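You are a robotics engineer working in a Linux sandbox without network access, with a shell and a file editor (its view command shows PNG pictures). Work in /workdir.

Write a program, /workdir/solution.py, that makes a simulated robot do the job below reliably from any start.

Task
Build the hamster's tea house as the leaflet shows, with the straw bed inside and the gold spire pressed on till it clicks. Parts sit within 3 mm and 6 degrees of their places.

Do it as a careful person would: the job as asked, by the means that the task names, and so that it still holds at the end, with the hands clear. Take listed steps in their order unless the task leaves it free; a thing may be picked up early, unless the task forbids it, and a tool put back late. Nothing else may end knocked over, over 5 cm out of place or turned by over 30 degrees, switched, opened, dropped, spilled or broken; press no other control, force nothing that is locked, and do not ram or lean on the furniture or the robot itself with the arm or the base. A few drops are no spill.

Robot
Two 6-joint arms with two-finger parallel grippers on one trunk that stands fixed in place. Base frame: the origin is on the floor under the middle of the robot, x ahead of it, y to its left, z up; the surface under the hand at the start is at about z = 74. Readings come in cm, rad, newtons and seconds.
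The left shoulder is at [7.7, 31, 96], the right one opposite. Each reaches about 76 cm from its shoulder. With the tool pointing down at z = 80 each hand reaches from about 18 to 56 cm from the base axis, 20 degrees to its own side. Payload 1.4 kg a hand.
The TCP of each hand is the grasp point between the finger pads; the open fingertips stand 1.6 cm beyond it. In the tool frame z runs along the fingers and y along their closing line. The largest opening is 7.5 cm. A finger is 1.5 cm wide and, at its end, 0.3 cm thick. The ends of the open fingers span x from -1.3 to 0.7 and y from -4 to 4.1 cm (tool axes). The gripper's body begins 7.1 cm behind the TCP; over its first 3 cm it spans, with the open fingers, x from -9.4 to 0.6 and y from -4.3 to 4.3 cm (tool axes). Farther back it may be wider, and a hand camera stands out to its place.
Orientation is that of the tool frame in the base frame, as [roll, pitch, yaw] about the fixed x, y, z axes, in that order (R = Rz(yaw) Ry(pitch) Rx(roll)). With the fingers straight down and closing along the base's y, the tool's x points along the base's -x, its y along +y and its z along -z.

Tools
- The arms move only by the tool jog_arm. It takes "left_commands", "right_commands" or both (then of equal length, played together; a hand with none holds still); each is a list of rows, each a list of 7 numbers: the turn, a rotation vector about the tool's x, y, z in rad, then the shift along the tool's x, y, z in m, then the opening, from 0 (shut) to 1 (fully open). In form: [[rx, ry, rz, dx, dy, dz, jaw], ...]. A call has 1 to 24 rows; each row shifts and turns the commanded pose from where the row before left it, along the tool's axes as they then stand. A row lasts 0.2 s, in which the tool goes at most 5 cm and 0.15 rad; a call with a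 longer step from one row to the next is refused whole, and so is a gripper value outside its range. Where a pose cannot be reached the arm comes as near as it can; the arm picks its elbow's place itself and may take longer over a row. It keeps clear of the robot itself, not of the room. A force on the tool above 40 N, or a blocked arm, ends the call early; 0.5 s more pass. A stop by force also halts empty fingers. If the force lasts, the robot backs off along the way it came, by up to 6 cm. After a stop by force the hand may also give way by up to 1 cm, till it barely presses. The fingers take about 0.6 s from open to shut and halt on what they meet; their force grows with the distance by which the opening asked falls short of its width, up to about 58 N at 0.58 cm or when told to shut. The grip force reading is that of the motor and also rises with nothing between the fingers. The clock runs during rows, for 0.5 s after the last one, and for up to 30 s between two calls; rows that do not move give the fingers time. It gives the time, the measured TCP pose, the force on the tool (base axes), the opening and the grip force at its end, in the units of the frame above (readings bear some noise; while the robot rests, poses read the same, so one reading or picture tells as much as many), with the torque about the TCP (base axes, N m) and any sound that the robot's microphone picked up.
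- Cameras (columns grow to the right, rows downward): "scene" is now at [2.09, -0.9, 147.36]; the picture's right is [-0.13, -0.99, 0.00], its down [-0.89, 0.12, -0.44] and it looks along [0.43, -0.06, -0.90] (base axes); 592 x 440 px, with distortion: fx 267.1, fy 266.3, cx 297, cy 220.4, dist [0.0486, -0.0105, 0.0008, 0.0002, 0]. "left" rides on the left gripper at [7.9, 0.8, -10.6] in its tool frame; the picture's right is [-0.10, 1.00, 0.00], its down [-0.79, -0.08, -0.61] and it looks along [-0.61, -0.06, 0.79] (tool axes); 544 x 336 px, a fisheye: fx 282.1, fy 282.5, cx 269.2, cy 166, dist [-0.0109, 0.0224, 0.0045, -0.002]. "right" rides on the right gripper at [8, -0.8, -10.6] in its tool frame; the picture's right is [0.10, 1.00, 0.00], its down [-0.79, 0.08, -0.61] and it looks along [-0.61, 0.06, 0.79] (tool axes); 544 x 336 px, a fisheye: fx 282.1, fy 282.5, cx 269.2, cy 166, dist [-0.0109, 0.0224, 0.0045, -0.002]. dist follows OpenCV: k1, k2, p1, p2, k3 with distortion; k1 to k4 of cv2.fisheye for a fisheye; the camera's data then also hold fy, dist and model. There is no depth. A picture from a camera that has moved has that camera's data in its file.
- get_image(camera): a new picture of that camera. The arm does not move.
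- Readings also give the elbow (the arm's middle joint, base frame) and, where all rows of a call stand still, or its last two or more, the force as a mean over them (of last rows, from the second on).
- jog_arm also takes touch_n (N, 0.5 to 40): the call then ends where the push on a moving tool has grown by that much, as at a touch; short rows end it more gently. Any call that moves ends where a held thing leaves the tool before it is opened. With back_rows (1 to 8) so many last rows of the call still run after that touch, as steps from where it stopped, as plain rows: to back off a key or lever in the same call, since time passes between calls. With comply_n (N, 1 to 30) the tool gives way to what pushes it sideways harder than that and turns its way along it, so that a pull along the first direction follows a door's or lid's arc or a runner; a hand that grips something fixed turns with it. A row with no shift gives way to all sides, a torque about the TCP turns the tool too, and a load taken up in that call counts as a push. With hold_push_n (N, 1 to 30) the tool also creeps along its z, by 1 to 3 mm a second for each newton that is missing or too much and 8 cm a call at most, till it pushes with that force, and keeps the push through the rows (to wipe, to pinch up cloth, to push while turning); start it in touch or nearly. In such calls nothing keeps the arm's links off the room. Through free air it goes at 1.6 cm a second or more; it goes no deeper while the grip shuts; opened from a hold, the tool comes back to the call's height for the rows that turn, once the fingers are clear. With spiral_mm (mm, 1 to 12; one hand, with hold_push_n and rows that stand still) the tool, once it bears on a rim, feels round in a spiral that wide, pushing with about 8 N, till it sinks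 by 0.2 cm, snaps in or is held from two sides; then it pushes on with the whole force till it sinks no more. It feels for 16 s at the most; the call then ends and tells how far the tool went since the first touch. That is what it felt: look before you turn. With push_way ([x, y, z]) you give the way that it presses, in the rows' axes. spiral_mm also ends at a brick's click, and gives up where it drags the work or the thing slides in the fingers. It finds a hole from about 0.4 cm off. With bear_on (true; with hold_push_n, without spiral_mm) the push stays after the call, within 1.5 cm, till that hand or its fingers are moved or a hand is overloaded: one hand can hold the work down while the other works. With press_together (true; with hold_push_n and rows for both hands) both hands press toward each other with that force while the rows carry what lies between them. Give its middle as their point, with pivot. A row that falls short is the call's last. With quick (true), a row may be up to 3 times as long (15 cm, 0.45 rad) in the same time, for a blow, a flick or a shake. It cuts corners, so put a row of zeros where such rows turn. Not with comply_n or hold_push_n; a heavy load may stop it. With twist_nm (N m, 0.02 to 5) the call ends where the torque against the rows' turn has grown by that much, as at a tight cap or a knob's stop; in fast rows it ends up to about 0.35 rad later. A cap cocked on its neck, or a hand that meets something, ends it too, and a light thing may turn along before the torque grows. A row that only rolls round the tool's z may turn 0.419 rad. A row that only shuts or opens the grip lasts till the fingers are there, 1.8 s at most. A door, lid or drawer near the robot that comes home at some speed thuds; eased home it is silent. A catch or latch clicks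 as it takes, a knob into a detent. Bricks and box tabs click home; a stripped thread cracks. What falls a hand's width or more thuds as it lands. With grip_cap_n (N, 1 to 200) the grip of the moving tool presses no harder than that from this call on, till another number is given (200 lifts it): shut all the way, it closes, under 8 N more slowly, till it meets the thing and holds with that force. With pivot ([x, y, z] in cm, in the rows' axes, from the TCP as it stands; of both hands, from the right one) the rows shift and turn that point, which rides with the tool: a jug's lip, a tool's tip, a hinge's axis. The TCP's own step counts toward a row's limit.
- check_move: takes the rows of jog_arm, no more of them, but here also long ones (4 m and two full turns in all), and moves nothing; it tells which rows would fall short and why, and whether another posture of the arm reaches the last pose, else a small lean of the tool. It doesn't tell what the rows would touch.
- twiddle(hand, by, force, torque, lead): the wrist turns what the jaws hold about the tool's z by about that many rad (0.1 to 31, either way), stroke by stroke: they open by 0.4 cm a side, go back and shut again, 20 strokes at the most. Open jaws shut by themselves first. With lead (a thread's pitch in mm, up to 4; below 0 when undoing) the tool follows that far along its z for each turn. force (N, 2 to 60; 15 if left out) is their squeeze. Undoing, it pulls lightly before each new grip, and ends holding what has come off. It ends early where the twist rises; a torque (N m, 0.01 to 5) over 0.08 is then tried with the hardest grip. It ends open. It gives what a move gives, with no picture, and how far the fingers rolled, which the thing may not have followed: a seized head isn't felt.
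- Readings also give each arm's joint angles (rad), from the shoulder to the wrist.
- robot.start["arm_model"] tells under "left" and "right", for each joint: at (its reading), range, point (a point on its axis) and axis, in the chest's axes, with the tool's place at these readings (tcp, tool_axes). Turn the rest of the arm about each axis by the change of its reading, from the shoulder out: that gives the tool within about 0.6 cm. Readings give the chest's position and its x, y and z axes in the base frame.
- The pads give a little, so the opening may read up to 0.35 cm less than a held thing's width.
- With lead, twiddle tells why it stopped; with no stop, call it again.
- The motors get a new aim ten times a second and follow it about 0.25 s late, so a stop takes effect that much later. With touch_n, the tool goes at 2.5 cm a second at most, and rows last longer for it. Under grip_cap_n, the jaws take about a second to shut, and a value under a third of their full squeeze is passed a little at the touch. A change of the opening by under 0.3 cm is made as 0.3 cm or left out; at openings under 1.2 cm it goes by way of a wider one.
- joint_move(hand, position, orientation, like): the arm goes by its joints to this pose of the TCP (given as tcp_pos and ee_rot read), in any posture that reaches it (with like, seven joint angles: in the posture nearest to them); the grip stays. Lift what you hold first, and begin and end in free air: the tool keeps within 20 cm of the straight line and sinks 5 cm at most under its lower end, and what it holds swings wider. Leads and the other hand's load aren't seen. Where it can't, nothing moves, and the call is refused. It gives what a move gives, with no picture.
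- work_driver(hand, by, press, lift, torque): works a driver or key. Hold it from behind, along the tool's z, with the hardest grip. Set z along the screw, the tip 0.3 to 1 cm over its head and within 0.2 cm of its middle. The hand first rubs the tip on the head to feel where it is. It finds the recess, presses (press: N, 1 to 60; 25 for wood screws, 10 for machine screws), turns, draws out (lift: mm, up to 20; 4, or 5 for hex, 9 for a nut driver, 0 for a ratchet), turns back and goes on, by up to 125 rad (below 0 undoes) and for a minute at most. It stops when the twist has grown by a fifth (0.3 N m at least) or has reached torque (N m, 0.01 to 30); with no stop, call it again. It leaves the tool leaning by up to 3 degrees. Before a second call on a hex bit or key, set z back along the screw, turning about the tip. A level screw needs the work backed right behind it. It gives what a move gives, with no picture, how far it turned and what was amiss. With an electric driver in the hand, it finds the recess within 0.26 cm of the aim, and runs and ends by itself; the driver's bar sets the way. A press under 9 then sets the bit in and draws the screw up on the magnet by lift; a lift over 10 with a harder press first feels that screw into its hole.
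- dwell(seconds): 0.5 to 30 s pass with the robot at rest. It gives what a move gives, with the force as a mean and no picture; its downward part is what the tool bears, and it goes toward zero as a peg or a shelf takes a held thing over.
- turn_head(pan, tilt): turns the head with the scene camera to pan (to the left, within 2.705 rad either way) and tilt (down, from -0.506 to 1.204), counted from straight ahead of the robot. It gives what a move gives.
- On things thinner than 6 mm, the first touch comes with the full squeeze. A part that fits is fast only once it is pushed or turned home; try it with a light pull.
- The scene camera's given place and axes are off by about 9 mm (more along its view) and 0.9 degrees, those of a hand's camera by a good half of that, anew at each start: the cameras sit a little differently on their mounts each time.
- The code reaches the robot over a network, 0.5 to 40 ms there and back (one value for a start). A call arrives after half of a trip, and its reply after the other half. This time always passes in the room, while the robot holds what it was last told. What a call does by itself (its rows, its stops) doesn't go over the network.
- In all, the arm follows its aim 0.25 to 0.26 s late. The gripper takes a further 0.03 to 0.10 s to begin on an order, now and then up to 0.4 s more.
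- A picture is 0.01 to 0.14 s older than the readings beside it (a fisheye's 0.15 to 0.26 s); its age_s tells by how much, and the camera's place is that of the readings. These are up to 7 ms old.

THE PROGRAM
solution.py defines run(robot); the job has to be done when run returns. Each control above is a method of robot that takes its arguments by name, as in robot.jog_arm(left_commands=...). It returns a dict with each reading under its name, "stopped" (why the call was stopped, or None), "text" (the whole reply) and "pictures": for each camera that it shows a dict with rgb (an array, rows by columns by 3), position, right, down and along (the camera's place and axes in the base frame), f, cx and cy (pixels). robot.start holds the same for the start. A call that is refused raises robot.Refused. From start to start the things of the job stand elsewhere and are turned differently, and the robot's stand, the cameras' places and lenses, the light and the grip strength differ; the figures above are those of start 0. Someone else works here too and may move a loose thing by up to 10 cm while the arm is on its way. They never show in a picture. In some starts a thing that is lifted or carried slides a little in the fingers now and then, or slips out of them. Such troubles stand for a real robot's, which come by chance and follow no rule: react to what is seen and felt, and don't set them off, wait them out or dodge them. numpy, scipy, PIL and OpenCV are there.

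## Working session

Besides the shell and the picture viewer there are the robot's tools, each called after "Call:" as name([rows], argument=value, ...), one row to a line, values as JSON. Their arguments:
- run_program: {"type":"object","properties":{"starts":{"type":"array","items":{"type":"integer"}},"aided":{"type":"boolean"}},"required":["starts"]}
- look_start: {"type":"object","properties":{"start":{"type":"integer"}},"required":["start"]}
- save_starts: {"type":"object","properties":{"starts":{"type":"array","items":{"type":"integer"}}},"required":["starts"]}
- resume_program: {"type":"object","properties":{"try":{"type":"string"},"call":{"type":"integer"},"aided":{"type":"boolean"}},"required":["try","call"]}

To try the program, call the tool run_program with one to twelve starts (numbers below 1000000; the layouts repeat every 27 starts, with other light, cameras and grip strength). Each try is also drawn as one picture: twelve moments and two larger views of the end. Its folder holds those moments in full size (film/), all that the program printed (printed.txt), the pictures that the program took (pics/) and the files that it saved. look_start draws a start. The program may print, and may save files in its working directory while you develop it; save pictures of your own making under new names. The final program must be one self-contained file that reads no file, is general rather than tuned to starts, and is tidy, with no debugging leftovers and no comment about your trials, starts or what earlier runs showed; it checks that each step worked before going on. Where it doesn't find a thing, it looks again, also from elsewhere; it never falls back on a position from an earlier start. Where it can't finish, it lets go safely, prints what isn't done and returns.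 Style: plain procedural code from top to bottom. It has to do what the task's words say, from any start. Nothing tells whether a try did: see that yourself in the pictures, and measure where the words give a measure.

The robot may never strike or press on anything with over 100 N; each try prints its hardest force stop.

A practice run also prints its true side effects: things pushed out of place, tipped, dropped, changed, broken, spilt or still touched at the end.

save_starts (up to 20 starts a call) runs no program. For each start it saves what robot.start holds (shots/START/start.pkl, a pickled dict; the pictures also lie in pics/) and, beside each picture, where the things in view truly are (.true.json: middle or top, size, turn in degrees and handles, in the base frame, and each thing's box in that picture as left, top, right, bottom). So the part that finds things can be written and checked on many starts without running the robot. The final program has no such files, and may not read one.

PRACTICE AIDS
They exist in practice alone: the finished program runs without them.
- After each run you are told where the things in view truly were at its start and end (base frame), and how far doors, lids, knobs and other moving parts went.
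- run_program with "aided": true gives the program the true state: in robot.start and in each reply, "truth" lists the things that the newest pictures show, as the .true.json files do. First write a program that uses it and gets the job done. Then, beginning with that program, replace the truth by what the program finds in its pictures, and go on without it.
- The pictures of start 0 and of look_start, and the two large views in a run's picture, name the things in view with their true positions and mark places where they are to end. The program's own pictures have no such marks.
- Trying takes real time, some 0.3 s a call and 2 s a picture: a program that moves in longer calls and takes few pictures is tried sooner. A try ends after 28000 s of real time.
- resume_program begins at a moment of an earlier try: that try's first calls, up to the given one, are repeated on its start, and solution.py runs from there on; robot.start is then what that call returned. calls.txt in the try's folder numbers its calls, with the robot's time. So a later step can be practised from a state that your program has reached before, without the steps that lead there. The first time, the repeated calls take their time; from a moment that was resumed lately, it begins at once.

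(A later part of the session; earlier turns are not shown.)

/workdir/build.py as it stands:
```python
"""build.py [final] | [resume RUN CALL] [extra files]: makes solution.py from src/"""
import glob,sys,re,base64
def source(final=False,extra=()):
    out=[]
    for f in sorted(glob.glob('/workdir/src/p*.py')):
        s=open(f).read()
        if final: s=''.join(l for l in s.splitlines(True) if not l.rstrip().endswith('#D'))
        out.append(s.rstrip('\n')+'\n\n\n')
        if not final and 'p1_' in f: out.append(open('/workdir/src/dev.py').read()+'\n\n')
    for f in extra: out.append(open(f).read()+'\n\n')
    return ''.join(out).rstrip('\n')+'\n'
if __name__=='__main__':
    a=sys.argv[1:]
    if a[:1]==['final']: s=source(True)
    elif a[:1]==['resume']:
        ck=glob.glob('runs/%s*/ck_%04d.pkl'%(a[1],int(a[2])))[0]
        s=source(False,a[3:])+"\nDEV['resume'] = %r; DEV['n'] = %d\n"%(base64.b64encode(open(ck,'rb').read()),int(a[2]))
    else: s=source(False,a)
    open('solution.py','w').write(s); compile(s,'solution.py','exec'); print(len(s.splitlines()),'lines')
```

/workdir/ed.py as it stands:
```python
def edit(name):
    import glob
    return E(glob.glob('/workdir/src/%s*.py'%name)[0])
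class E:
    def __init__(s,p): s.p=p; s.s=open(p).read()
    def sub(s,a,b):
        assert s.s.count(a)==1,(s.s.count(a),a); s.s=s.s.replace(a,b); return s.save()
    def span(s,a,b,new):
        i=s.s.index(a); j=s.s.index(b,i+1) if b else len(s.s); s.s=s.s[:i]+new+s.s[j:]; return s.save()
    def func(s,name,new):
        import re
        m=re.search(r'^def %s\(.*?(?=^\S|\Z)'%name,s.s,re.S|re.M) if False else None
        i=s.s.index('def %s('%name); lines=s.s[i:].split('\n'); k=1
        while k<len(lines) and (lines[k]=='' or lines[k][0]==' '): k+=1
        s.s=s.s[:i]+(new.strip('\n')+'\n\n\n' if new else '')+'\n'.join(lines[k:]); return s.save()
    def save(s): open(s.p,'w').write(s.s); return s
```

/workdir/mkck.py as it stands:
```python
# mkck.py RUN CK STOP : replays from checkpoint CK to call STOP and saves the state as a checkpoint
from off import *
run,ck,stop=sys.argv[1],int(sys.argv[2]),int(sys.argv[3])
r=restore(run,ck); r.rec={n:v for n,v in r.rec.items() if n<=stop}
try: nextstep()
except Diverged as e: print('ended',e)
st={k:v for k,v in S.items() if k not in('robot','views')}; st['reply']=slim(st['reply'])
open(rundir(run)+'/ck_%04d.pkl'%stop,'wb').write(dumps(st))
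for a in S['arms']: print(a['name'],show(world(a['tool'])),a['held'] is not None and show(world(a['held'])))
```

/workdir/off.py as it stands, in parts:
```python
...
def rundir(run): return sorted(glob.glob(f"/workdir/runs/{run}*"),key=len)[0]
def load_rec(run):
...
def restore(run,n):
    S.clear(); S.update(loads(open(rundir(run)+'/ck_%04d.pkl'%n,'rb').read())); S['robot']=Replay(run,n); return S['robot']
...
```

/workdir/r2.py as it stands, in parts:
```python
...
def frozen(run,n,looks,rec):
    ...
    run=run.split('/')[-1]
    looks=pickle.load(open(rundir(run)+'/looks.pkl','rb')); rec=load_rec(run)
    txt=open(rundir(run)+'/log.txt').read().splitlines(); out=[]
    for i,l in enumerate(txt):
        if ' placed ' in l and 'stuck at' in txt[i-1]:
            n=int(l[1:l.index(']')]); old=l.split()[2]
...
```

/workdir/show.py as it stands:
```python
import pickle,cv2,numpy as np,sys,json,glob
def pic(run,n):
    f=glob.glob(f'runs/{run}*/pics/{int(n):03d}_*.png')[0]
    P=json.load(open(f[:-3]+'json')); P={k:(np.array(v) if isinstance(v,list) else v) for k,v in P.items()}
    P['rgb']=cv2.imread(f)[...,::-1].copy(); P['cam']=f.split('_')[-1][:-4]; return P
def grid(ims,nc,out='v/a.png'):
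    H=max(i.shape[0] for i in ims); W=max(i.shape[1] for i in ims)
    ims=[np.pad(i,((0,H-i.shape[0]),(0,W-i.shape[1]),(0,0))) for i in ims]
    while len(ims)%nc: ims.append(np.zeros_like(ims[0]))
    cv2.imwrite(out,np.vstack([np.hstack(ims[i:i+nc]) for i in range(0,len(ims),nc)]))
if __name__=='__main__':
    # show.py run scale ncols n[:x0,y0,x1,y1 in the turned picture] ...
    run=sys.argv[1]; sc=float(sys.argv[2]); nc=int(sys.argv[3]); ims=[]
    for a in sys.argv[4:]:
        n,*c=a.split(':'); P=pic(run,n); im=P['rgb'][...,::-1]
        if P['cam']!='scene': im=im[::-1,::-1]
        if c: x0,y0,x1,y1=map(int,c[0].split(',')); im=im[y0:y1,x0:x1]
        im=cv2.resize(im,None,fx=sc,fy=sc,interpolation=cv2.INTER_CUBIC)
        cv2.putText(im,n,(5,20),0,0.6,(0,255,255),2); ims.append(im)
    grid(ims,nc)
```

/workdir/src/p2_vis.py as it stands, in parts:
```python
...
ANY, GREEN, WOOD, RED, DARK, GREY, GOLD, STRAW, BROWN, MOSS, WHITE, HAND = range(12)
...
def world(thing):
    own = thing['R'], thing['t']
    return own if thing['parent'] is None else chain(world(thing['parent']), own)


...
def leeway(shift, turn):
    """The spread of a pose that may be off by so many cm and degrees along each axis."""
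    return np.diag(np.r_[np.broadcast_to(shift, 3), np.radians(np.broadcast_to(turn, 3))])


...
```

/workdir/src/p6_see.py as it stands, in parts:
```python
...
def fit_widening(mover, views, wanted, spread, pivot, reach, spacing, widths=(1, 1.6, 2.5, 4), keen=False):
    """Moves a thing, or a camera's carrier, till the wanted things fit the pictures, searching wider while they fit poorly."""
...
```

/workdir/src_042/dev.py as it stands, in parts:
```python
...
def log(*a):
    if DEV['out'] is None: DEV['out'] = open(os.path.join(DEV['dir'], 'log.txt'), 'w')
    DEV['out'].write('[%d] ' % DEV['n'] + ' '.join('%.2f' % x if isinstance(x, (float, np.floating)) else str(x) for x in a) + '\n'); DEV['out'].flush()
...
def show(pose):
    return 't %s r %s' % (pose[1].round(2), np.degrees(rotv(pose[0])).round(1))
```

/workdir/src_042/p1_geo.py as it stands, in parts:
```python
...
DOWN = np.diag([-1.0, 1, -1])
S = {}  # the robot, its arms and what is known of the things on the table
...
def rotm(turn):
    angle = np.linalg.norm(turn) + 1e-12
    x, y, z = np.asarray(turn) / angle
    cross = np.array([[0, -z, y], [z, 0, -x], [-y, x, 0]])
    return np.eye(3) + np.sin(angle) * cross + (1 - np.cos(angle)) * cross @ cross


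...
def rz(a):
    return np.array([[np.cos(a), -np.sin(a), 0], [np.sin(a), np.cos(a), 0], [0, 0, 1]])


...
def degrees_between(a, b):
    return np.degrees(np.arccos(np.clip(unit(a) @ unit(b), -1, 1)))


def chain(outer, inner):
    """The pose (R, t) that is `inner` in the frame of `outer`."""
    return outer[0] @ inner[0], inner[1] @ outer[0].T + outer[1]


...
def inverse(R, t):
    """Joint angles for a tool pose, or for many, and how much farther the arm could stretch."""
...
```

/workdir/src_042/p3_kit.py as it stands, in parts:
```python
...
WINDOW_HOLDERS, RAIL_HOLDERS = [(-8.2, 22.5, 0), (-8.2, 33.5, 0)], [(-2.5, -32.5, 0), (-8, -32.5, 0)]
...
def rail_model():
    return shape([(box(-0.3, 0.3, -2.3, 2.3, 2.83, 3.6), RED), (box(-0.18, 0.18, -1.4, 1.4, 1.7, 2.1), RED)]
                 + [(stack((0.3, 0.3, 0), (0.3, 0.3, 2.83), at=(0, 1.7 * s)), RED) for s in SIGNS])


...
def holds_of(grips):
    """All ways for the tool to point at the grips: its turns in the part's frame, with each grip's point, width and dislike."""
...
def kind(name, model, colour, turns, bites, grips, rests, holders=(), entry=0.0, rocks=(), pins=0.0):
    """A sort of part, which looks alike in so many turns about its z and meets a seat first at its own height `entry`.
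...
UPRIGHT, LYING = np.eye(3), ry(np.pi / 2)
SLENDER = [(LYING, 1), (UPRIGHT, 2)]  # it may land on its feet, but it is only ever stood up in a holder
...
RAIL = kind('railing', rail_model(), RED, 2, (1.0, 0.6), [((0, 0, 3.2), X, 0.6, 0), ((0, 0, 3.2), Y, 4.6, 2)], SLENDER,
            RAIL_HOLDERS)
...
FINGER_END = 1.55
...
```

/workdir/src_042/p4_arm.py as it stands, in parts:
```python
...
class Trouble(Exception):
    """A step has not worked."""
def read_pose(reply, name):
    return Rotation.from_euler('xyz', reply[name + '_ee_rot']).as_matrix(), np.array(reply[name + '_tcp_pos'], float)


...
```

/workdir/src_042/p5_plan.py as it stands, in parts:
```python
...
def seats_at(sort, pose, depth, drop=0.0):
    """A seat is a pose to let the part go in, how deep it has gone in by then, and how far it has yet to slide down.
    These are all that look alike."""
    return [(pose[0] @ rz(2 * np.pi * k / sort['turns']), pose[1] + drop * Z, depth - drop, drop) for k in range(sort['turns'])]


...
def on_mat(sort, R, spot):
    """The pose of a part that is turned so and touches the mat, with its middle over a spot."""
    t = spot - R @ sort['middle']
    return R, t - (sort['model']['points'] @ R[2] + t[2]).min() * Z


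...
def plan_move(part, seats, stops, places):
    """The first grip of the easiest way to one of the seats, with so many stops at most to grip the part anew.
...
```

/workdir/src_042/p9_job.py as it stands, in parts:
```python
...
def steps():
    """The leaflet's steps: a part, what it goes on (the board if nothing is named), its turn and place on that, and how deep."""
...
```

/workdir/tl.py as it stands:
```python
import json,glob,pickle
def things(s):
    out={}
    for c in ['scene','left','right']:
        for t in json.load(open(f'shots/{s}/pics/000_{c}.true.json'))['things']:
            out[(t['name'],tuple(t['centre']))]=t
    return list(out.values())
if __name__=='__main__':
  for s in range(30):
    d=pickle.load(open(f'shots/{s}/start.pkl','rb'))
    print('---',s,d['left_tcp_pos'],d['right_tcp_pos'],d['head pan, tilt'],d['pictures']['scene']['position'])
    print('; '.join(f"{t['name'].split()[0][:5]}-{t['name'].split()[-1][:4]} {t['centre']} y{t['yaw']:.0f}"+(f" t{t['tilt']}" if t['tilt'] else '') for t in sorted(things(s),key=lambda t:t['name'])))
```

View /workdir/v/a.png

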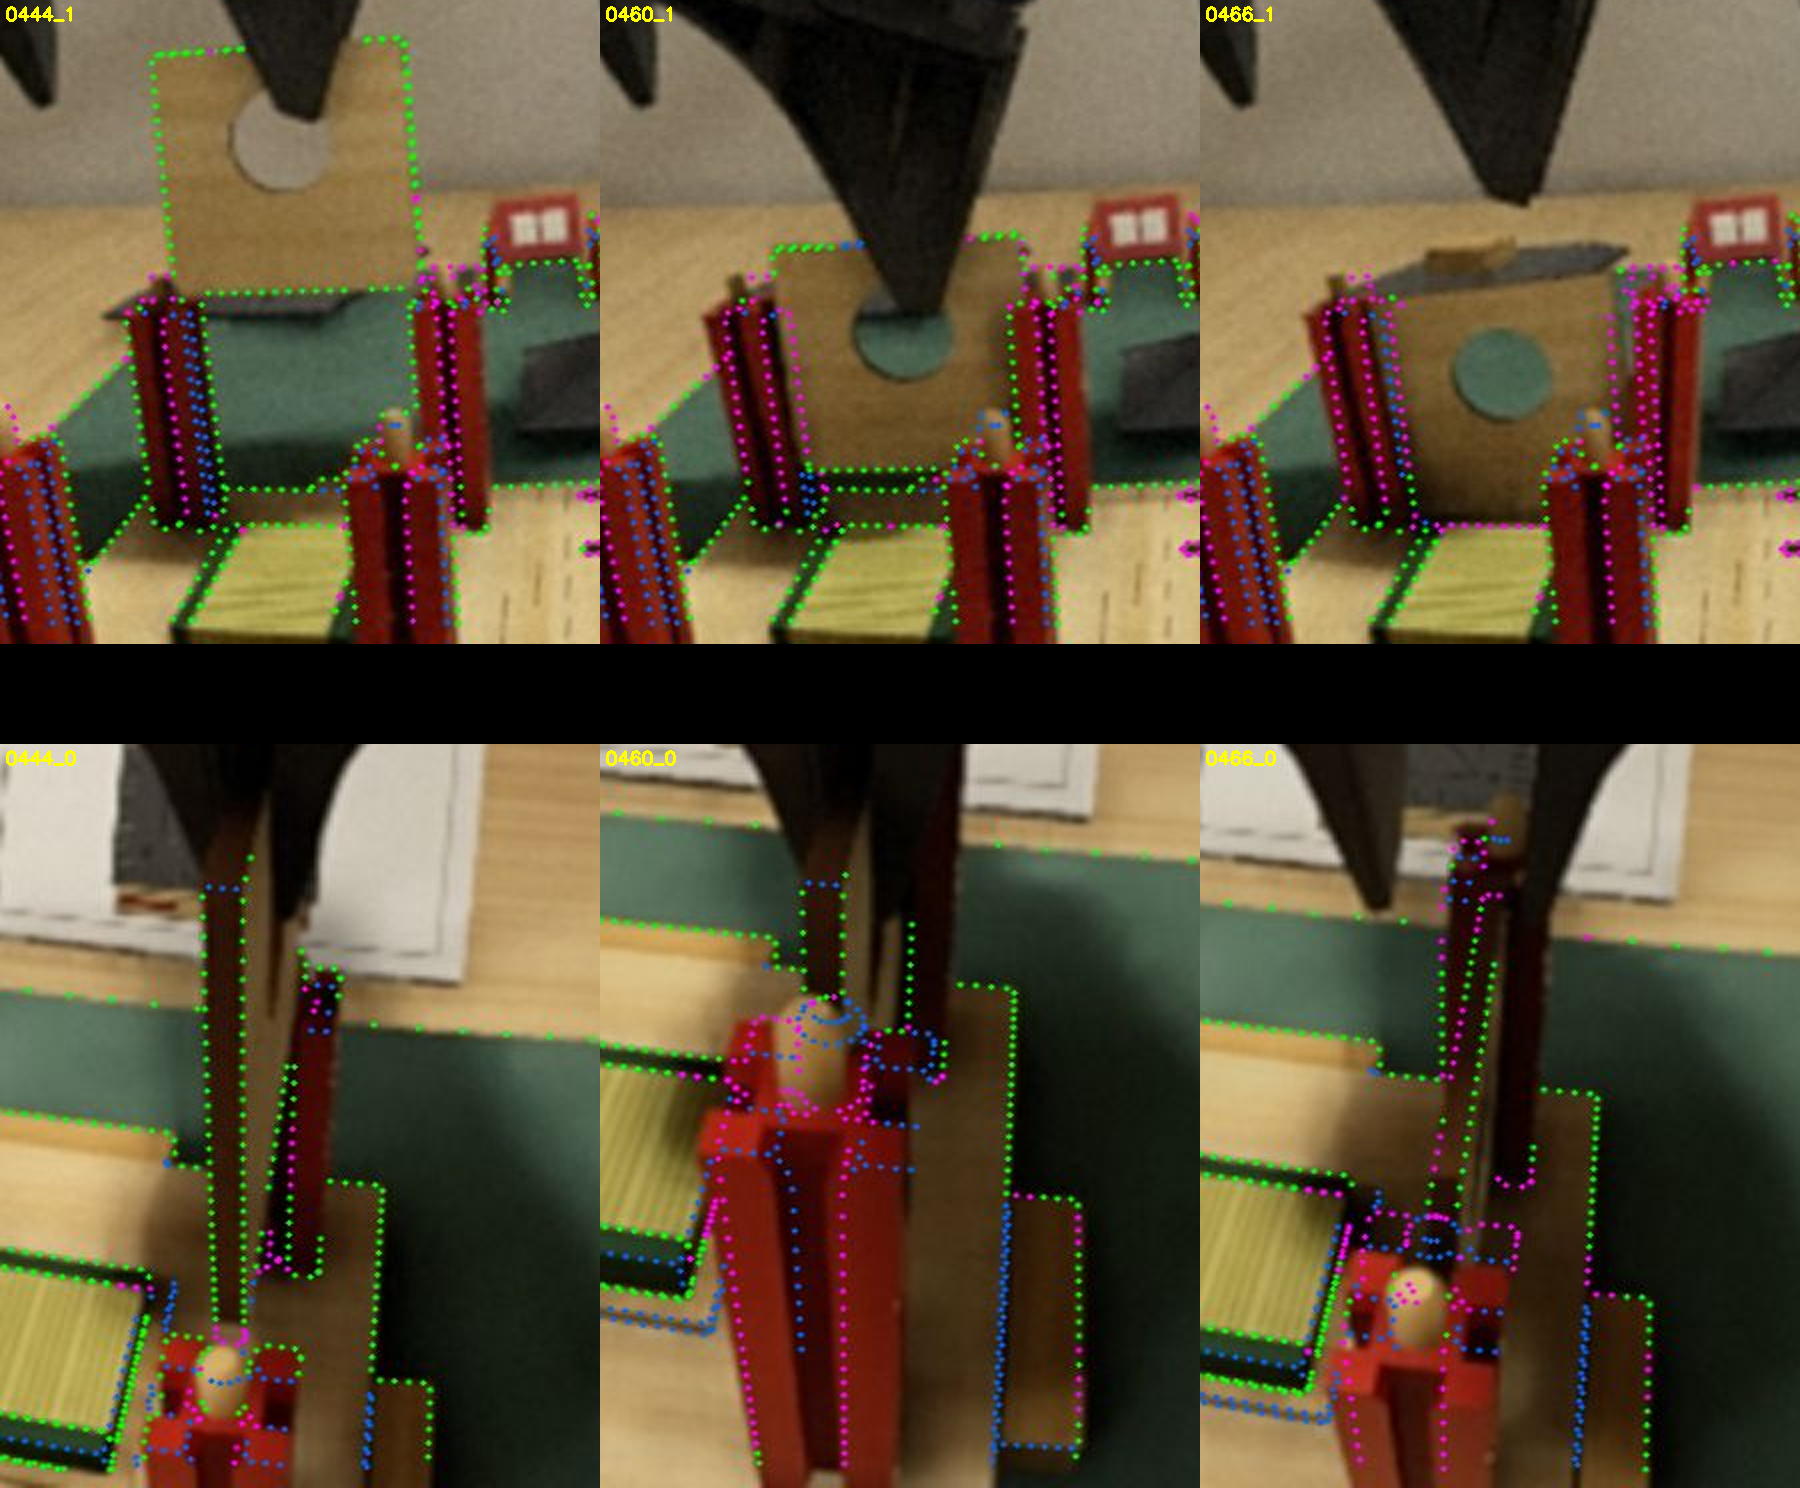

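```bash
cd /workdir; cat > r3.py <<'E'
from r2 import *
for run in sys.argv[1:]:
    run=run.split('/')[-1]
    looks=pickle.load(open(rundir(run)+'/looks.pkl','rb')); rec=load_rec(run)
    txt=open(rundir(run)+'/log.txt').read().splitlines(); out=[]
    for i,l in enumerate(txt):
        if ' placed ' in l and 'stuck at' in txt[i-1]:
            n=int(l[1:l.index(']')]); old=l.split()[2]
            if n>900: break
            views=frozen(run,n,looks,rec)
            part,_,yaw,at,_=steps()[S['next']]
            part['R'],part['t']=rz(yaw),np.array(at,float)
            res=[]
            for post in S['parts']['posts']:
                if np.linalg.norm(post['t']-part['t'])<6:
                    was=dict(post)
                    s0=fit_widening(post,views,[post],leeway(0.03,0.3),post['t'],4,3,(1,)); post.update(was)
                    s1=fit_widening(post,views,[post],leeway(0.03,(2.5,2.5,0.5)),post['t'],14,3,(1,))
                    tilt=degrees_between(post['R'][:,2],Z); post.update(was)
                    res.append('| %.2f %.2f tilt %.1f %s'%(s0,s1,tilt,'!!' if tilt>1.5 else ''))
            print(run,n,S['next'],len(views),old,*res,flush=True)
E
(python3 r3.py runs/042_start{306,318,313,299,323,297,317,303,307,321,322,300} > a1.txt 2>&1 &  python3 r3.py runs/033_start* > a2.txt 2>&1; wait); cat a1.txt a2.txt | wc -l; head -8 a1.txt; cat a1.txt a2.txt | grep '!!'; cat a1.txt a2.txt | grep -o 'tilt [0-9.]*' | sort | uniq -c
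```

```text
104
042_start306 466 5 2 0.62 | 0.34 0.60 tilt 5.0 !! | 0.14 0.50 tilt 5.5 !!
042_start306 534 6 2 0.82 | 0.69 0.69 tilt 0.4  | 0.51 0.50 tilt 0.4 
042_start306 608 7 2 0.90 | 0.17 0.55 tilt 7.4 !! | 0.48 0.50 tilt 1.0 
042_start318 379 5 2 0.76 | 0.69 0.68 tilt 0.3  | 0.44 0.44 tilt 0.7 
042_start318 479 6 2 0.78 | 0.74 0.76 tilt 0.4  | 0.51 0.51 tilt 0.6 
042_start318 535 7 2 0.84 | 0.61 0.64 tilt 0.5  | 0.79 0.78 tilt 0.6 
042_start318 645 8 2 0.18 | 0.71 0.71 tilt 0.3  | 0.80 0.82 tilt 0.9 
042_start318 652 8 1 0.44 | 0.73 0.72 tilt 0.4  | 0.34 0.30 tilt 1.0 
042_start306 466 5 2 0.62 | 0.34 0.60 tilt 5.0 !! | 0.14 0.50 tilt 5.5 !!
042_start306 608 7 2 0.90 | 0.17 0.55 tilt 7.4 !! | 0.48 0.50 tilt 1.0 
042_start318 864 8 1 0.23 | 0.52 0.54 tilt 0.3  | 0.47 0.49 tilt 1.6 !!
     30 tilt 0.1
     48 tilt 0.2
     43 tilt 0.3
     34 tilt 0.4
     17 tilt 0.5
     10 tilt 0.6
     13 tilt 0.7
      2 tilt 0.8
      3 tilt 0.9
      3 tilt 1.0
      1 tilt 1.5
      1 tilt 1.6
      1 tilt 5.0
      1 tilt 5.5
      1 tilt 7.4
```

```bash
cd /workdir; cat mkck.py x2.py; cat lim.py; cat chk.py; cat > e.py <<'E'
from ed import edit
e=edit('p8')
e.sub('''def sits(arms, part, seat):''','''def leans(views, post):
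    """Whether a post has been forced aside."""
    upright = dict(post)
    plain = fit_widening(post, views, [post], leeway(0.03, 0.3), post['t'], 4, 3, (1,))
    post.update(upright)
    tilted = fit_widening(post, views, [post], leeway(0.03, (2.5, 2.5, 0.5)), post['t'], 14, 3, (1,))
    lean = degrees_between(post['R'][:, 2], Z)
    log('  leans', plain, tilted, lean)  #D
    post.update(upright)
    return lean > 2.8 and tilted > max(plain + 0.1, 0.35)


def sits(arms, part, seat):''')
e.sub('''    part['fixed'] = share > 0.3
''','''    part['fixed'] = share > 0.3
    if seat[3] and any(leans(views, post) for post in S['parts']['posts'] if np.linalg.norm(post['t'] - home[1]) < 6):
        raise Trouble('the wall has jammed between its posts')
''')
e=edit('p3')
e.sub('''RAIL = kind('railing', rail_model(), RED, 2, (1.0, 0.6), [((0, 0, 3.2), X, 0.6, 0), ((0, 0, 3.2), Y, 4.6, 2)], SLENDER,
            RAIL_HOLDERS)''','''RAIL = kind('railing', rail_model(), RED, 2, (1.0, 0.6, 0.15, -0.1),
            [((0, 0, 3.2), X, 0.6, 0), ((0, 0, 3.2), Y, 4.6, 2), ((0, 0, 1.3), Y, 4.0, 3)], SLENDER + [(DOWN, 2)], RAIL_HOLDERS)''')
E
python3 e.py; cat > r1.py <<'E'
from off import *
def tell(p): return p and (p['arm']['name'],round(p['cost'],1),p['width'],'lean',round(degrees_between(chain(world(part),p['hold'])[0][:,2],-Z)),round(degrees_between(chain(p['seat'],p['hold'])[0][:,2],-Z)),'bite',round(FINGER_END-(p['point']-p['hold'][1])@p['hold'][0][:,2],2),show(p['seat']))
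for run,ck in (('042_start303',765),('042_start313',494),('042_start300',585)):
  restore(run,ck); print(run,S['arms'][0]['foot']+S['arms'][0]['fault'][6:9])
  part=S['parts']['railings'][0]
  seats=seats_at(RAIL,(np.eye(3),np.array(steps()[9][3])),1.0)
  print('holder',tell(plan_move(part,seats,2,[])))
  part['fixed']=False
  for face,yaw in [(LYING,0),(LYING,1.5),(LYING,3),(LYING,4.5),(DOWN,0),(DOWN,1.5)]:
   for spot_ in ([-6,14,0],[-2,-42,0]):
    part['R'],part['t']=on_mat(RAIL,rz(yaw)@face,np.array(spot_,float))
    if spot_[1]<-39: part['t']=part['t']-1.7*Z
    t=time.time(); p=plan_move(part,seats,2,[]); print(face is DOWN,yaw,spot_,tell(p),round(time.time()-t,1),flush=True)
E
python3 r1.py
```

```text
< truncated: earlier output is in /tmp/bash_jobs.1000/8c6e37629231/stdout >
'views')}; st['reply']=slim(st['reply'])
open(rundir(run)+'/ck_%04d.pkl'%stop,'wb').write(dumps(st))
for a in S['arms']: print(a['name'],show(world(a['tool'])),a['held'] is not None and show(world(a['held'])))
def run(robot):
    robot = Recorder(robot); cv2.setNumThreads(1)
    try:
        S.update(loads(base64.b64decode(DEV['resume']))); S['robot'] = robot; take_readings(robot.start)
        for p in S['things'][2:]:
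            p['kind'] = {k['name']: k for k in (BED, POST, RAIL, WIDE_ROOF, STOREY, TOP_ROOF, SPIRE)}.get(p['kind']['name'], p['kind'])
        checkpoint('go')
        install(*steps()[0])
        for arm in S['arms']: park(arm)
    except Exception: log(traceback.format_exc()); print(traceback.format_exc()[-400:])
    checkpoint('end'); flush()
DEV['limit'] = 12000
import ast,builtins,sys,symtable
s=open('solution.py').read()
t=ast.parse(s)
top=set()
for n in t.body:
    if isinstance(n,(ast.FunctionDef,ast.ClassDef)): top.add(n.name)
    elif isinstance(n,(ast.Import,ast.ImportFrom)):
        for a in n.names: top.add((a.asname or a.name).split('.')[0])
    else:
        for m in ast.walk(n):
            if isinstance(m,ast.Name) and isinstance(m.ctx,ast.Store): top.add(m.id)
used=set(m.id for m in ast.walk(t) if isinstance(m,ast.Name) and isinstance(m.ctx,ast.Load))
print('unused top:',sorted(top-used))
def walk(tb,path):
    for sy in tb.get_symbols():
        if sy.is_global() and sy.is_referenced() and sy.get_name() not in top and not hasattr(builtins,sy.get_name()): print('undefined',path,sy.get_name())
    for c in tb.get_children(): walk(c,path+'/'+c.get_name())
walk(symtable.symtable(s,'s','exec'),'')
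for f in ast.walk(t):
    if isinstance(f,ast.FunctionDef):
        st=set(m.id for m in ast.walk(f) if isinstance(m,ast.Name) and isinstance(m.ctx,ast.Store))|set(a.arg for a in f.args.args)
        ld=set(m.id for m in ast.walk(f) if isinstance(m,ast.Name) and isinstance(m.ctx,ast.Load))
        u=[x for x in st-ld if x!='_']
        if u: print('unused local',f.name,u)
print('max line',max(len(l) for l in s.splitlines()))
042_start303 [-30.8   38.45  20.2 ]
holder ('right', np.float64(1.0), np.float64(0.6), 'lean', 15, 15, 'bite', np.float64(1.0), 't [-6.7  5.   0.2] r [  0.   0. 180.]')
False 0 [-6, 14, 0] None 65.6
False 0 [-2, -42, 0] None 42.3
False 1.5 [-6, 14, 0] None 50.3
False 1.5 [-2, -42, 0] None 52.0
False 3 [-6, 14, 0] None 65.8
False 3 [-2, -42, 0] None 40.3
False 4.5 [-6, 14, 0] None 65.7
False 4.5 [-2, -42, 0] None 59.8
True 0 [-6, 14, 0] None 1.6
True 0 [-2, -42, 0] None 1.2
True 1.5 [-6, 14, 0] None 1.5
True 1.5 [-2, -42, 0] None 1.2
042_start313 [-41.21  24.21  20.09]
holder ('right', np.float64(1.7), np.float64(0.6), 'lean', 23, 23, 'bite', np.float64(1.0), 't [-6.7  5.   0.2] r [0. 0. 0.]')
False 0 [-6, 14, 0] ('left', np.float64(30.3), np.float64(4.0), 'lean', 23, 23, 'bite', np.float64(-0.1), 't [ 8.  13.8  0.3] r [ 69.3  69.3 -69.3]') 17.1
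False 0 [-2, -42, 0] None 7.5
False 1.5 [-6, 14, 0] ('left', np.float64(20.0), np.float64(4.6), 'lean', 15, 15, 'bite', np.float64(-0.1), 't [-6.2 12.   0.3] r [-127.3    0.   127.3]') 3.2
False 1.5 [-2, -42, 0] None 15.2
False 3 [-6, 14, 0] ('left', np.float64(19.9), np.float64(4.6), 'lean', 15, 15, 'bite', np.float64(-0.1), 't [-6.2 12.   0.3] r [-127.3    0.   127.3]') 2.4
False 3 [-2, -42, 0] None 0.2
False 4.5 [-6, 14, 0] ('left', np.float64(20.1), np.float64(4.6), 'lean', 15, 15, 'bite', np.float64(-0.1), 't [-6.2 12.   0.3] r [-127.3    0.   127.3]') 3.1
False 4.5 [-2, -42, 0] ('right', np.float64(10.7), np.float64(4.6), 'lean', 23, 67, 'bite', np.float64(-0.1), 't [-6.7  5.   0.2] r [0. 0. 0.]') 0.7
True 0 [-6, 14, 0] None 1.9
True 0 [-2, -42, 0] None 1.7
True 1.5 [-6, 14, 0] None 1.4
True 1.5 [-2, -42, 0] None 1.3
042_start300 [-40.75  28.78  20.13]
holder ('right', np.float64(1.0), np.float64(0.6), 'lean', 15, 15, 'bite', np.float64(1.0), 't [-6.7  5.   0.2] r [0. 0. 0.]')
False 0 [-6, 14, 0] None 33.7
False 0 [-2, -42, 0] None 0.3
Still running in the background as job /tmp/bash_jobs.1000/8c6e37629231 (pid 19050).
```

```bash
cd /workdir; kill -- -$(cat /tmp/bash_jobs.1000/8c6e37629231/pid); cat mkck.py; cat > e.py <<'E'
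from ed import edit
e=edit('p3')
e.func('holds_of','''def holds_of(grips):
    """All ways for the tool to point at the grips: its turns in the part's frame, with each grip's point, width and dislike."""
    holds = []
    for point, axis, width, dislike, *asides in grips:
        for closing in (axis, -axis):
            for angle in np.radians(np.arange(0, 360, 7.5)):
                along = rotm(closing * angle) @ (X if axis[2] else -Z)
                R = np.array([np.cross(closing, along), closing, along]).T
                holds += [(R, point - aside * R[:, 0], width, dislike) for aside in asides or [0]]
    return [np.array(column, float) for column in zip(*holds)]
''')
e.sub('''    A grip is a point, a closing axis, a width and a dislike; the fingertips reach beyond the point by one of the bites.
''','''    A grip is a point, a closing axis, a width and a dislike; the fingertips reach beyond the point by one of the bites.
    Where only a fingertip's corner can get at the point, the grip also tells how far aside from the tool's axis that lies.
''')
e.sub('''(1.0, 0.6, 0.15, -0.1),
            [((0, 0, 3.2), X, 0.6, 0), ((0, 0, 3.2), Y, 4.6, 2), ((0, 0, 1.3), Y, 4.0, 3)], SLENDER + [(DOWN, 2)], RAIL_HOLDERS)''','''(1.0, 0.6, 0.15),
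            [((0, 0, 3.2), X, 0.6, 0), ((0, 0, 3.2), Y, 4.6, 2, -0.55, 0.45), ((0, 0, 0.8), Y, 4.0, 3, -0.55, 0.45)],
            SLENDER + [(DOWN, 2)], RAIL_HOLDERS)''')
E
python3 e.py; sed -i "s/^for run,ck in .*/for run,ck in [(('042_start303',765),('042_start313',494),('042_start300',585))[int(sys.argv[1])]]:/" r1.py; (timeout 200 python3 r1.py 0 > a1.txt & timeout 200 python3 r1.py 1 > a2.txt; wait); cat a1.txt a2.txt | sed 's/np.float64//g'
```

```text
# mkck.py RUN CK STOP : replays from checkpoint CK to call STOP and saves the state as a checkpoint
from off import *
run,ck,stop=sys.argv[1],int(sys.argv[2]),int(sys.argv[3])
r=restore(run,ck); r.rec={n:v for n,v in r.rec.items() if n<=stop}
try: nextstep()
except Diverged as e: print('ended',e)
st={k:v for k,v in S.items() if k not in('robot','views')}; st['reply']=slim(st['reply'])
open(rundir(run)+'/ck_%04d.pkl'%stop,'wb').write(dumps(st))
for a in S['arms']: print(a['name'],show(world(a['tool'])),a['held'] is not None and show(world(a['held'])))
042_start303 [-30.8   38.45  20.2 ]
holder ('right', (1.0), (0.6), 'lean', 15, 15, 'bite', (1.0), 't [-6.7  5.   0.2] r [  0.   0. 180.]')
False 0 [-6, 14, 0] None 109.5
False 0 [-2, -42, 0] None 49.3
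042_start313 [-41.21  24.21  20.09]
holder ('right', (1.7), (0.6), 'lean', 23, 23, 'bite', (1.0), 't [-6.7  5.   0.2] r [0. 0. 0.]')
False 0 [-6, 14, 0] ('left', (22.2), (4.6), 'lean', 8, 8, 'bite', (0.15), 't [-0.  30.2  0.3] r [-69.3  69.3  69.3]') 5.3
False 0 [-2, -42, 0] ('right', (42.0), (4.0), 'lean', 15, 15, 'bite', (0.15), 't [  2.73 -30.73   0.3 ] r [ 35.2  84.9 -35.2]') 4.0
False 1.5 [-6, 14, 0] ('left', (22.4), (4.6), 'lean', 8, 8, 'bite', (0.15), 't [-0.  30.2  0.3] r [-69.3  69.3  69.3]') 6.3
False 1.5 [-2, -42, 0] ('right', (27.7), (4.6), 'lean', 38, 38, 'bite', (0.15), 't [-8.  10.2  0.3] r [-69.3  69.3  69.3]') 3.9
False 3 [-6, 14, 0] ('left', (22.3), (4.6), 'lean', 8, 8, 'bite', (0.15), 't [-0.  30.2  0.3] r [-69.3  69.3  69.3]') 4.7
False 3 [-2, -42, 0] None 0.3
False 4.5 [-6, 14, 0] ('left', (22.4), (4.6), 'lean', 8, 8, 'bite', (0.15), 't [-0.  30.2  0.3] r [-69.3  69.3  69.3]') 5.9
False 4.5 [-2, -42, 0] ('right', (9.3), (4.6), 'lean', 30, 60, 'bite', (0.15), 't [-6.7  5.   0.2] r [0. 0. 0.]') 1.1
True 0 [-6, 14, 0] ('left', (37.4), (4.0), 'lean', 53, 38, 'bite', (0.15), 't [ 0.  33.8  0.3] r [ 69.3 -69.3  69.3]') 1.9
True 0 [-2, -42, 0] None 2.1
True 1.5 [-6, 14, 0] ('left', (31.0), (4.0), 'lean', 53, 38, 'bite', (0.15), 't [ 0.  33.8  0.3] r [ 69.3  69.3 -69.3]') 1.7
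True 1.5 [-2, -42, 0] ('right', (42.3), (4.0), 'lean', 38, 53, 'bite', (0.15), 't [  2.73 -33.27   0.3 ] r [-100.8  -41.8 -100.8]') 4.5
```

```bash
cd /workdir; cat > r4.py <<'E'
from off import *
import re
rows=[]
for d in sorted(glob.glob('runs/03[0-3]_*')+glob.glob('runs/042_*')):
    try: rec={n:(name,kw,r) for n,name,kw,r in pickle.load(open(d+'/rec.pkl','rb'))}
    except Exception: continue
    step=None; cur=None
    for l in open(d+'/log.txt'):
        m=re.match(r'\[(\d+)\] (.*)',l)
        if not m: continue
        n,t=int(m[1]),m[2]
        if t.startswith('====='): step=t.split()[2:4]
        if t.startswith('plan'): arm=t.split()[1]; cost=float(t.split()[2]); lean=t.split()[6]
        if t.startswith('line up') and cur is None and n in rec:
            R,p=read_pose(rec[n][2],arm); q,sp=inverse(R,p-np.array([6,30 if arm=='left' else -30,96])); cur=[n,q[2],sp]
        if cur and (t.startswith('lowered') or t.startswith('TROUBLE')):
            rows.append((cur[1],d[5:],step,arm,cost,lean,cur[0],n-cur[0],t[:14])); cur=None
rows.sort(key=lambda r:r[0])
print(len(rows))
for r in rows[:70]: print('%.2f'%r[0],*r[1:])
E
python3 r4.py
```

```text
Traceback (most recent call last):
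  File "/workdir/r4.py", line 15, in <module>
    R,p=read_pose(rec[n][2],arm); q,sp=inverse(R,p-np.array([6,30 if arm=='left' else -30,96])); cur=[n,q[2],sp]
        ~~~~~~~~~^^^^^^^^^^^^^^^
  File "sol", line 693, in read_pose
KeyError: 'left_ee_rot'
```

```bash
cd /workdir; sed -i "s/R,p=read_pose(rec\[n\]\[2\],arm)/R,p=read_pose([rec[k][2] for k in range(n,n-6,-1) if rec[k][0]=='jog_arm'][0],arm)/" r4.py; python3 r4.py
```

```text
1140
0.50 033_start110 ['8', 'wall'] left 9.53 45.38 654 37 lowered -0.21 
0.51 033_start137 ['8', 'wall'] left 9.64 45.05 699 53 lowered -0.08 
0.51 032_start110 ['8', 'wall'] left 9.5 45.23 631 101 lowered 1.11 [
0.52 042_start299 ['8', 'wall'] left 9.74 45.47 763 43 lowered -0.29 
0.54 042_start306 ['2', 'post'] left 1.66 30.00 223 0 TROUBLE the se
0.56 033_start156 ['8', 'wall'] left 11.45 52.00 721 31 lowered -0.51 
0.56 032_start119 ['8', 'wall'] left 5.63 22.50 505 27 lowered -0.09 
0.56 033_start110 ['11', 'wide'] right 2.27 37.95 846 24 lowered -0.03 
0.57 042_start318 ['8', 'wall'] left 12.0 52.76 1345 48 lowered -0.29 
0.58 042_start299 ['11', 'wide'] right 2.34 38.26 960 49 lowered 0.93 [
0.59 033_start144 ['8', 'wall'] left 6.29 45.00 593 35 lowered -0.01 
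0.59 042_start318 ['8', 'wall'] left 11.95 52.63 1794 55 lowered -0.04 
0.60 030_start16 ['11', 'wide'] right 1.16 29.70 1026 33 lowered -0.01 
0.60 033_start137 ['11', 'wide'] right 2.42 38.26 967 22 lowered -0.03 
0.60 031_start87 ['1', 'post'] left 1.37 30.00 298 35 lowered -0.06 
0.60 031_start16 ['11', 'wide'] right 1.21 29.66 803 48 lowered 0.90 [
0.61 033_start134 ['8', 'wall'] left 11.99 52.74 665 45 lowered -0.11 
0.61 031_start141 ['1', 'post'] left 1.4 30.00 165 6 TROUBLE the se
0.61 031_start58 ['12', 'storey'] right 1.25 30.03 774 23 lowered 0.08 [
0.61 042_start318 ['8', 'wall'] left 12.11 52.59 1221 28 lowered -0.45 
0.62 042_start318 ['8', 'wall'] left 12.16 52.74 800 47 lowered -0.24 
0.62 033_start144 ['2', 'post'] left 1.42 30.00 213 24 lowered 0.02 [
0.62 032_start110 ['8', 'wall'] left 9.5 45.23 737 40 lowered 1.27 [
0.62 042_start318 ['8', 'wall'] left 11.99 52.63 1561 27 lowered -0.46 
0.62 030_start87 ['1', 'post'] left 1.37 30.00 225 48 lowered 0.87 [
0.62 042_start318 ['8', 'wall'] left 11.73 51.83 605 34 lowered -0.09 
0.63 030_start26 ['8', 'wall'] left 11.84 52.66 626 32 lowered -0.02 
0.63 032_start129 ['8', 'wall'] left 12.08 52.61 582 58 lowered -0.15 
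0.63 030_start87 ['1', 'post'] left 1.37 30.00 278 16 lowered 0.13 [
0.63 032_start120 ['8', 'wall'] left 4.67 37.50 602 34 lowered -0.08 
0.64 031_start26 ['8', 'wall'] left 11.83 52.48 648 34 lowered 0.01 [
0.64 042_start306 ['8', 'wall'] left 5.82 45.00 630 161 TROUBLE the wa
0.64 042_start318 ['8', 'wall'] left 11.98 52.72 984 34 lowered -0.13 
0.64 032_start117 ['8', 'wall'] left 6.06 45.00 638 84 lowered -0.25 
0.65 031_start129 ['8', 'wall'] left 11.71 52.42 629 39 lowered -0.17 
0.65 032_start121 ['8', 'wall'] left 3.08 15.00 544 65 lowered -0.44 
0.66 031_start16 ['8', 'wall'] left 2.97 15.00 568 45 lowered -0.03 
0.66 042_start323 ['8', 'wall'] left 11.48 52.36 694 71 lowered -0.06 
0.66 033_start140 ['11', 'wide'] right 0.12 23.19 716 36 lowered 0.04 [
0.66 032_start110 ['8', 'wall'] left 9.5 45.23 782 43 lowered 0.04 [
0.66 030_start73 ['14', 'spire'] right 0.71 22.02 1267 27 lowered 0.08 [
0.67 042_start313 ['8', 'wall'] left 2.99 15.00 448 34 lowered -0.06 
0.67 030_start16 ['8', 'wall'] left 2.98 15.00 505 33 lowered -0.09 
0.67 032_start111 ['13', 'pointed'] right 0.33 22.54 866 21 lowered 0.03 [
0.67 031_start105 ['0', 'bed'] right 3.9 20.55 57 28 lowered 0.06 [
0.68 030_start26 ['0', 'bed'] left 1.55 22.57 51 28 lowered 0.09 [
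0.68 032_start122 ['9', 'railing'] right 4.21 37.50 557 20 lowered 0.02 [
0.68 032_start122 ['8', 'wall'] left 3.03 15.00 501 26 lowered -0.24 
0.68 033_start156 ['8', 'wall'] left 11.45 52.00 683 33 lowered 2.77 [
0.68 033_start134 ['0', 'bed'] left 1.53 22.57 52 18 lowered -0.00 
0.68 042_start323 ['0', 'bed'] left 1.55 23.14 65 15 lowered 0.06 [
0.68 033_start137 ['9', 'railing'] right 3.06 30.00 848 31 lowered 0.30 [
0.69 031_start26 ['0', 'bed'] left 1.52 22.55 52 26 lowered -0.01 
0.69 033_start156 ['9', 'railing'] right 3.25 30.00 781 17 lowered 0.01 [
0.69 042_start299 ['11', 'wide'] right 2.34 38.26 1014 20 lowered 0.04 [
0.69 042_start303 ['1', 'post'] left 1.16 30.00 302 76 lowered 0.01 [
0.70 042_start317 ['8', 'wall'] right 2.58 29.84 695 25 lowered -0.46 
0.70 031_start16 ['11', 'wide'] right 1.21 29.66 856 17 lowered -0.03 
0.70 033_start133 ['11', 'wide'] right 1.28 29.92 708 25 lowered 0.06 [
0.71 031_start20 ['8', 'wall'] right 2.57 29.66 750 35 lowered -0.08 
0.71 042_start317 ['14', 'spire'] right 0.13 15.00 1087 15 lowered 0.06 [
0.71 032_start111 ['8', 'wall'] left 3.51 22.50 581 34 lowered -0.06 
0.71 031_start73 ['14', 'spire'] right 0.66 22.10 1124 31 lowered 0.09 [
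0.71 032_start113 ['11', 'wide'] right 0.29 22.75 724 16 lowered 0.03 [
0.71 032_start121 ['11', 'wide'] right 0.68 30.25 779 45 lowered 0.19 [
0.71 033_start156 ['7', 'wall'] left 1.98 22.50 464 37 lowered -0.19 
0.72 030_start26 ['9', 'railing'] right 3.17 30.00 685 28 lowered 0.10 [
0.72 032_start119 ['14', 'spire'] right 0.84 22.18 968 17 lowered 0.09 [
0.72 042_start318 ['7', 'wall'] left 1.95 22.50 500 29 lowered 0.10 [
0.72 030_start118 ['11', 'wide'] right 0.19 22.89 838 23 lowered -0.02 
```

```bash
cd /workdir && ls && wc -l src/* && cat build.py && cat chk.py
```

```text
HB.pkl
HB2.pkl
HB279.pkl
T.pkl
V.pkl
a1.txt
a2.txt
an10.py
an11.py
an12.py
an13.py
an14.py
an4.py
an5.py
an6.py
an7.py
an8.py
an9.py
b1.py
b2.py
b3.py
b4.py
b5.py
b6.py
b7.py
bl.py
bl2.py
bl3.py
bl4.py
build.py
c1.py
chk.py
dev_035.py
e.py
e1.py
e10.py
e11.py
e12.py
e2.py
e3.py
e4.py
e5.py
e6.py
e7.py
e8.py
e9.py
ed.py
exlib.py
f1.py
f2.py
f3.py
fake.py
final_034.py
g1.py
hb.py
hb2.py
hb3.py
hb4.py
hb5.py
hbr.py
head.py
hj.py
hs.py
kin.py
kin2.py
lab.py
last.py
lay.py
lg.sh
lim.py
log.pkl
log.txt
lw.py
m1.py
m2.py
m3.py
mj.py
mkck.py
mod.py
mont.py
mot.py
o306.py
off.py
osc.pkl
osc.py
ov.py
p273.py
p276.py
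p276b.py
p276c.py
p276d.py
p276e.py
p279.py
par.py
pf.py
pf2.py
pf3.py
pf4.py
pf5.py
pics
pl.py
plot.py
pr.py
ps.py
q1.py
q2.py
q3.py
r1.py
r2.py
r3.py
r4.py
reach.py
rect.py
runs
s1.py
s2.py
s3.py
s4.py
s5.py
s6.py
shots
show.py
sm.sh
solution.py
sp.py
src
src_018
src_024
src_028
src_029
src_030
src_031
src_032
src_033
src_036
src_042
src_old1
st276.pkl
start0
sv.py
sv0.txt
sv1.txt
t1.py
t10.py
t11.py
t12.py
t13.py
t14.py
t15.py
t16.py
t17.py
t18.py
t19.py
t2.py
t20.py
t3.py
t4.py
t5.py
t6.py
t7.py
t8.py
t9.py
taps.pkl
taps.py
taps2.py
tl.py
top.py
tr.py
tri.py
v
vis.py
w1.py
w2.py
w3.py
x1.py
x2.py
x3.py
x4.py
x5.py
x6.py
zm.py
zp.py
    70 src/dev.py
   100 src/p1_geo.py
   340 src/p2_vis.py
   167 src/p3_kit.py
   242 src/p4_arm.py
   409 src/p5_plan.py
   289 src/p6_see.py
   198 src/p7_pick.py
   264 src/p8_place.py
   219 src/p9_job.py
  2298 total
"""build.py [final] | [resume RUN CALL] [extra files]: makes solution.py from src/"""
import glob,sys,re,base64
def source(final=False,extra=()):
    out=[]
    for f in sorted(glob.glob('/workdir/src/p*.py')):
        s=open(f).read()
        if final: s=''.join(l for l in s.splitlines(True) if not l.rstrip().endswith('#D'))
        out.append(s.rstrip('\n')+'\n\n\n')
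        if not final and 'p1_' in f: out.append(open('/workdir/src/dev.py').read()+'\n\n')
    for f in extra: out.append(open(f).read()+'\n\n')
    return ''.join(out).rstrip('\n')+'\n'
if __name__=='__main__':
    a=sys.argv[1:]
    if a[:1]==['final']: s=source(True)
    elif a[:1]==['resume']:
        ck=glob.glob('runs/%s*/ck_%04d.pkl'%(a[1],int(a[2])))[0]
        s=source(False,a[3:])+"\nDEV['resume'] = %r; DEV['n'] = %d\n"%(base64.b64encode(open(ck,'rb').read()),int(a[2]))
    else: s=source(False,a)
    open('solution.py','w').write(s); compile(s,'solution.py','exec'); print(len(s.splitlines()),'lines')
import ast,builtins,sys,symtable
s=open('solution.py').read()
t=ast.parse(s)
top=set()
for n in t.body:
    if isinstance(n,(ast.FunctionDef,ast.ClassDef)): top.add(n.name)
    elif isinstance(n,(ast.Import,ast.ImportFrom)):
        for a in n.names: top.add((a.asname or a.name).split('.')[0])
    else:
        for m in ast.walk(n):
            if isinstance(m,ast.Name) and isinstance(m.ctx,ast.Store): top.add(m.id)
used=set(m.id for m in ast.walk(t) if isinstance(m,ast.Name) and isinstance(m.ctx,ast.Load))
print('unused top:',sorted(top-used))
def walk(tb,path):
    for sy in tb.get_symbols():
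        if sy.is_global() and sy.is_referenced() and sy.get_name() not in top and not hasattr(builtins,sy.get_name()): print('undefined',path,sy.get_name())
    for c in tb.get_children(): walk(c,path+'/'+c.get_name())
walk(symtable.symtable(s,'s','exec'),'')
for f in ast.walk(t):
    if isinstance(f,ast.FunctionDef):
        st=set(m.id for m in ast.walk(f) if isinstance(m,ast.Name) and isinstance(m.ctx,ast.Store))|set(a.arg for a in f.args.args)
        ld=set(m.id for m in ast.walk(f) if isinstance(m,ast.Name) and isinstance(m.ctx,ast.Load))
        u=[x for x in st-ld if x!='_']
        if u: print('unused local',f.name,u)
print('max line',max(len(l) for l in s.splitlines()))
```

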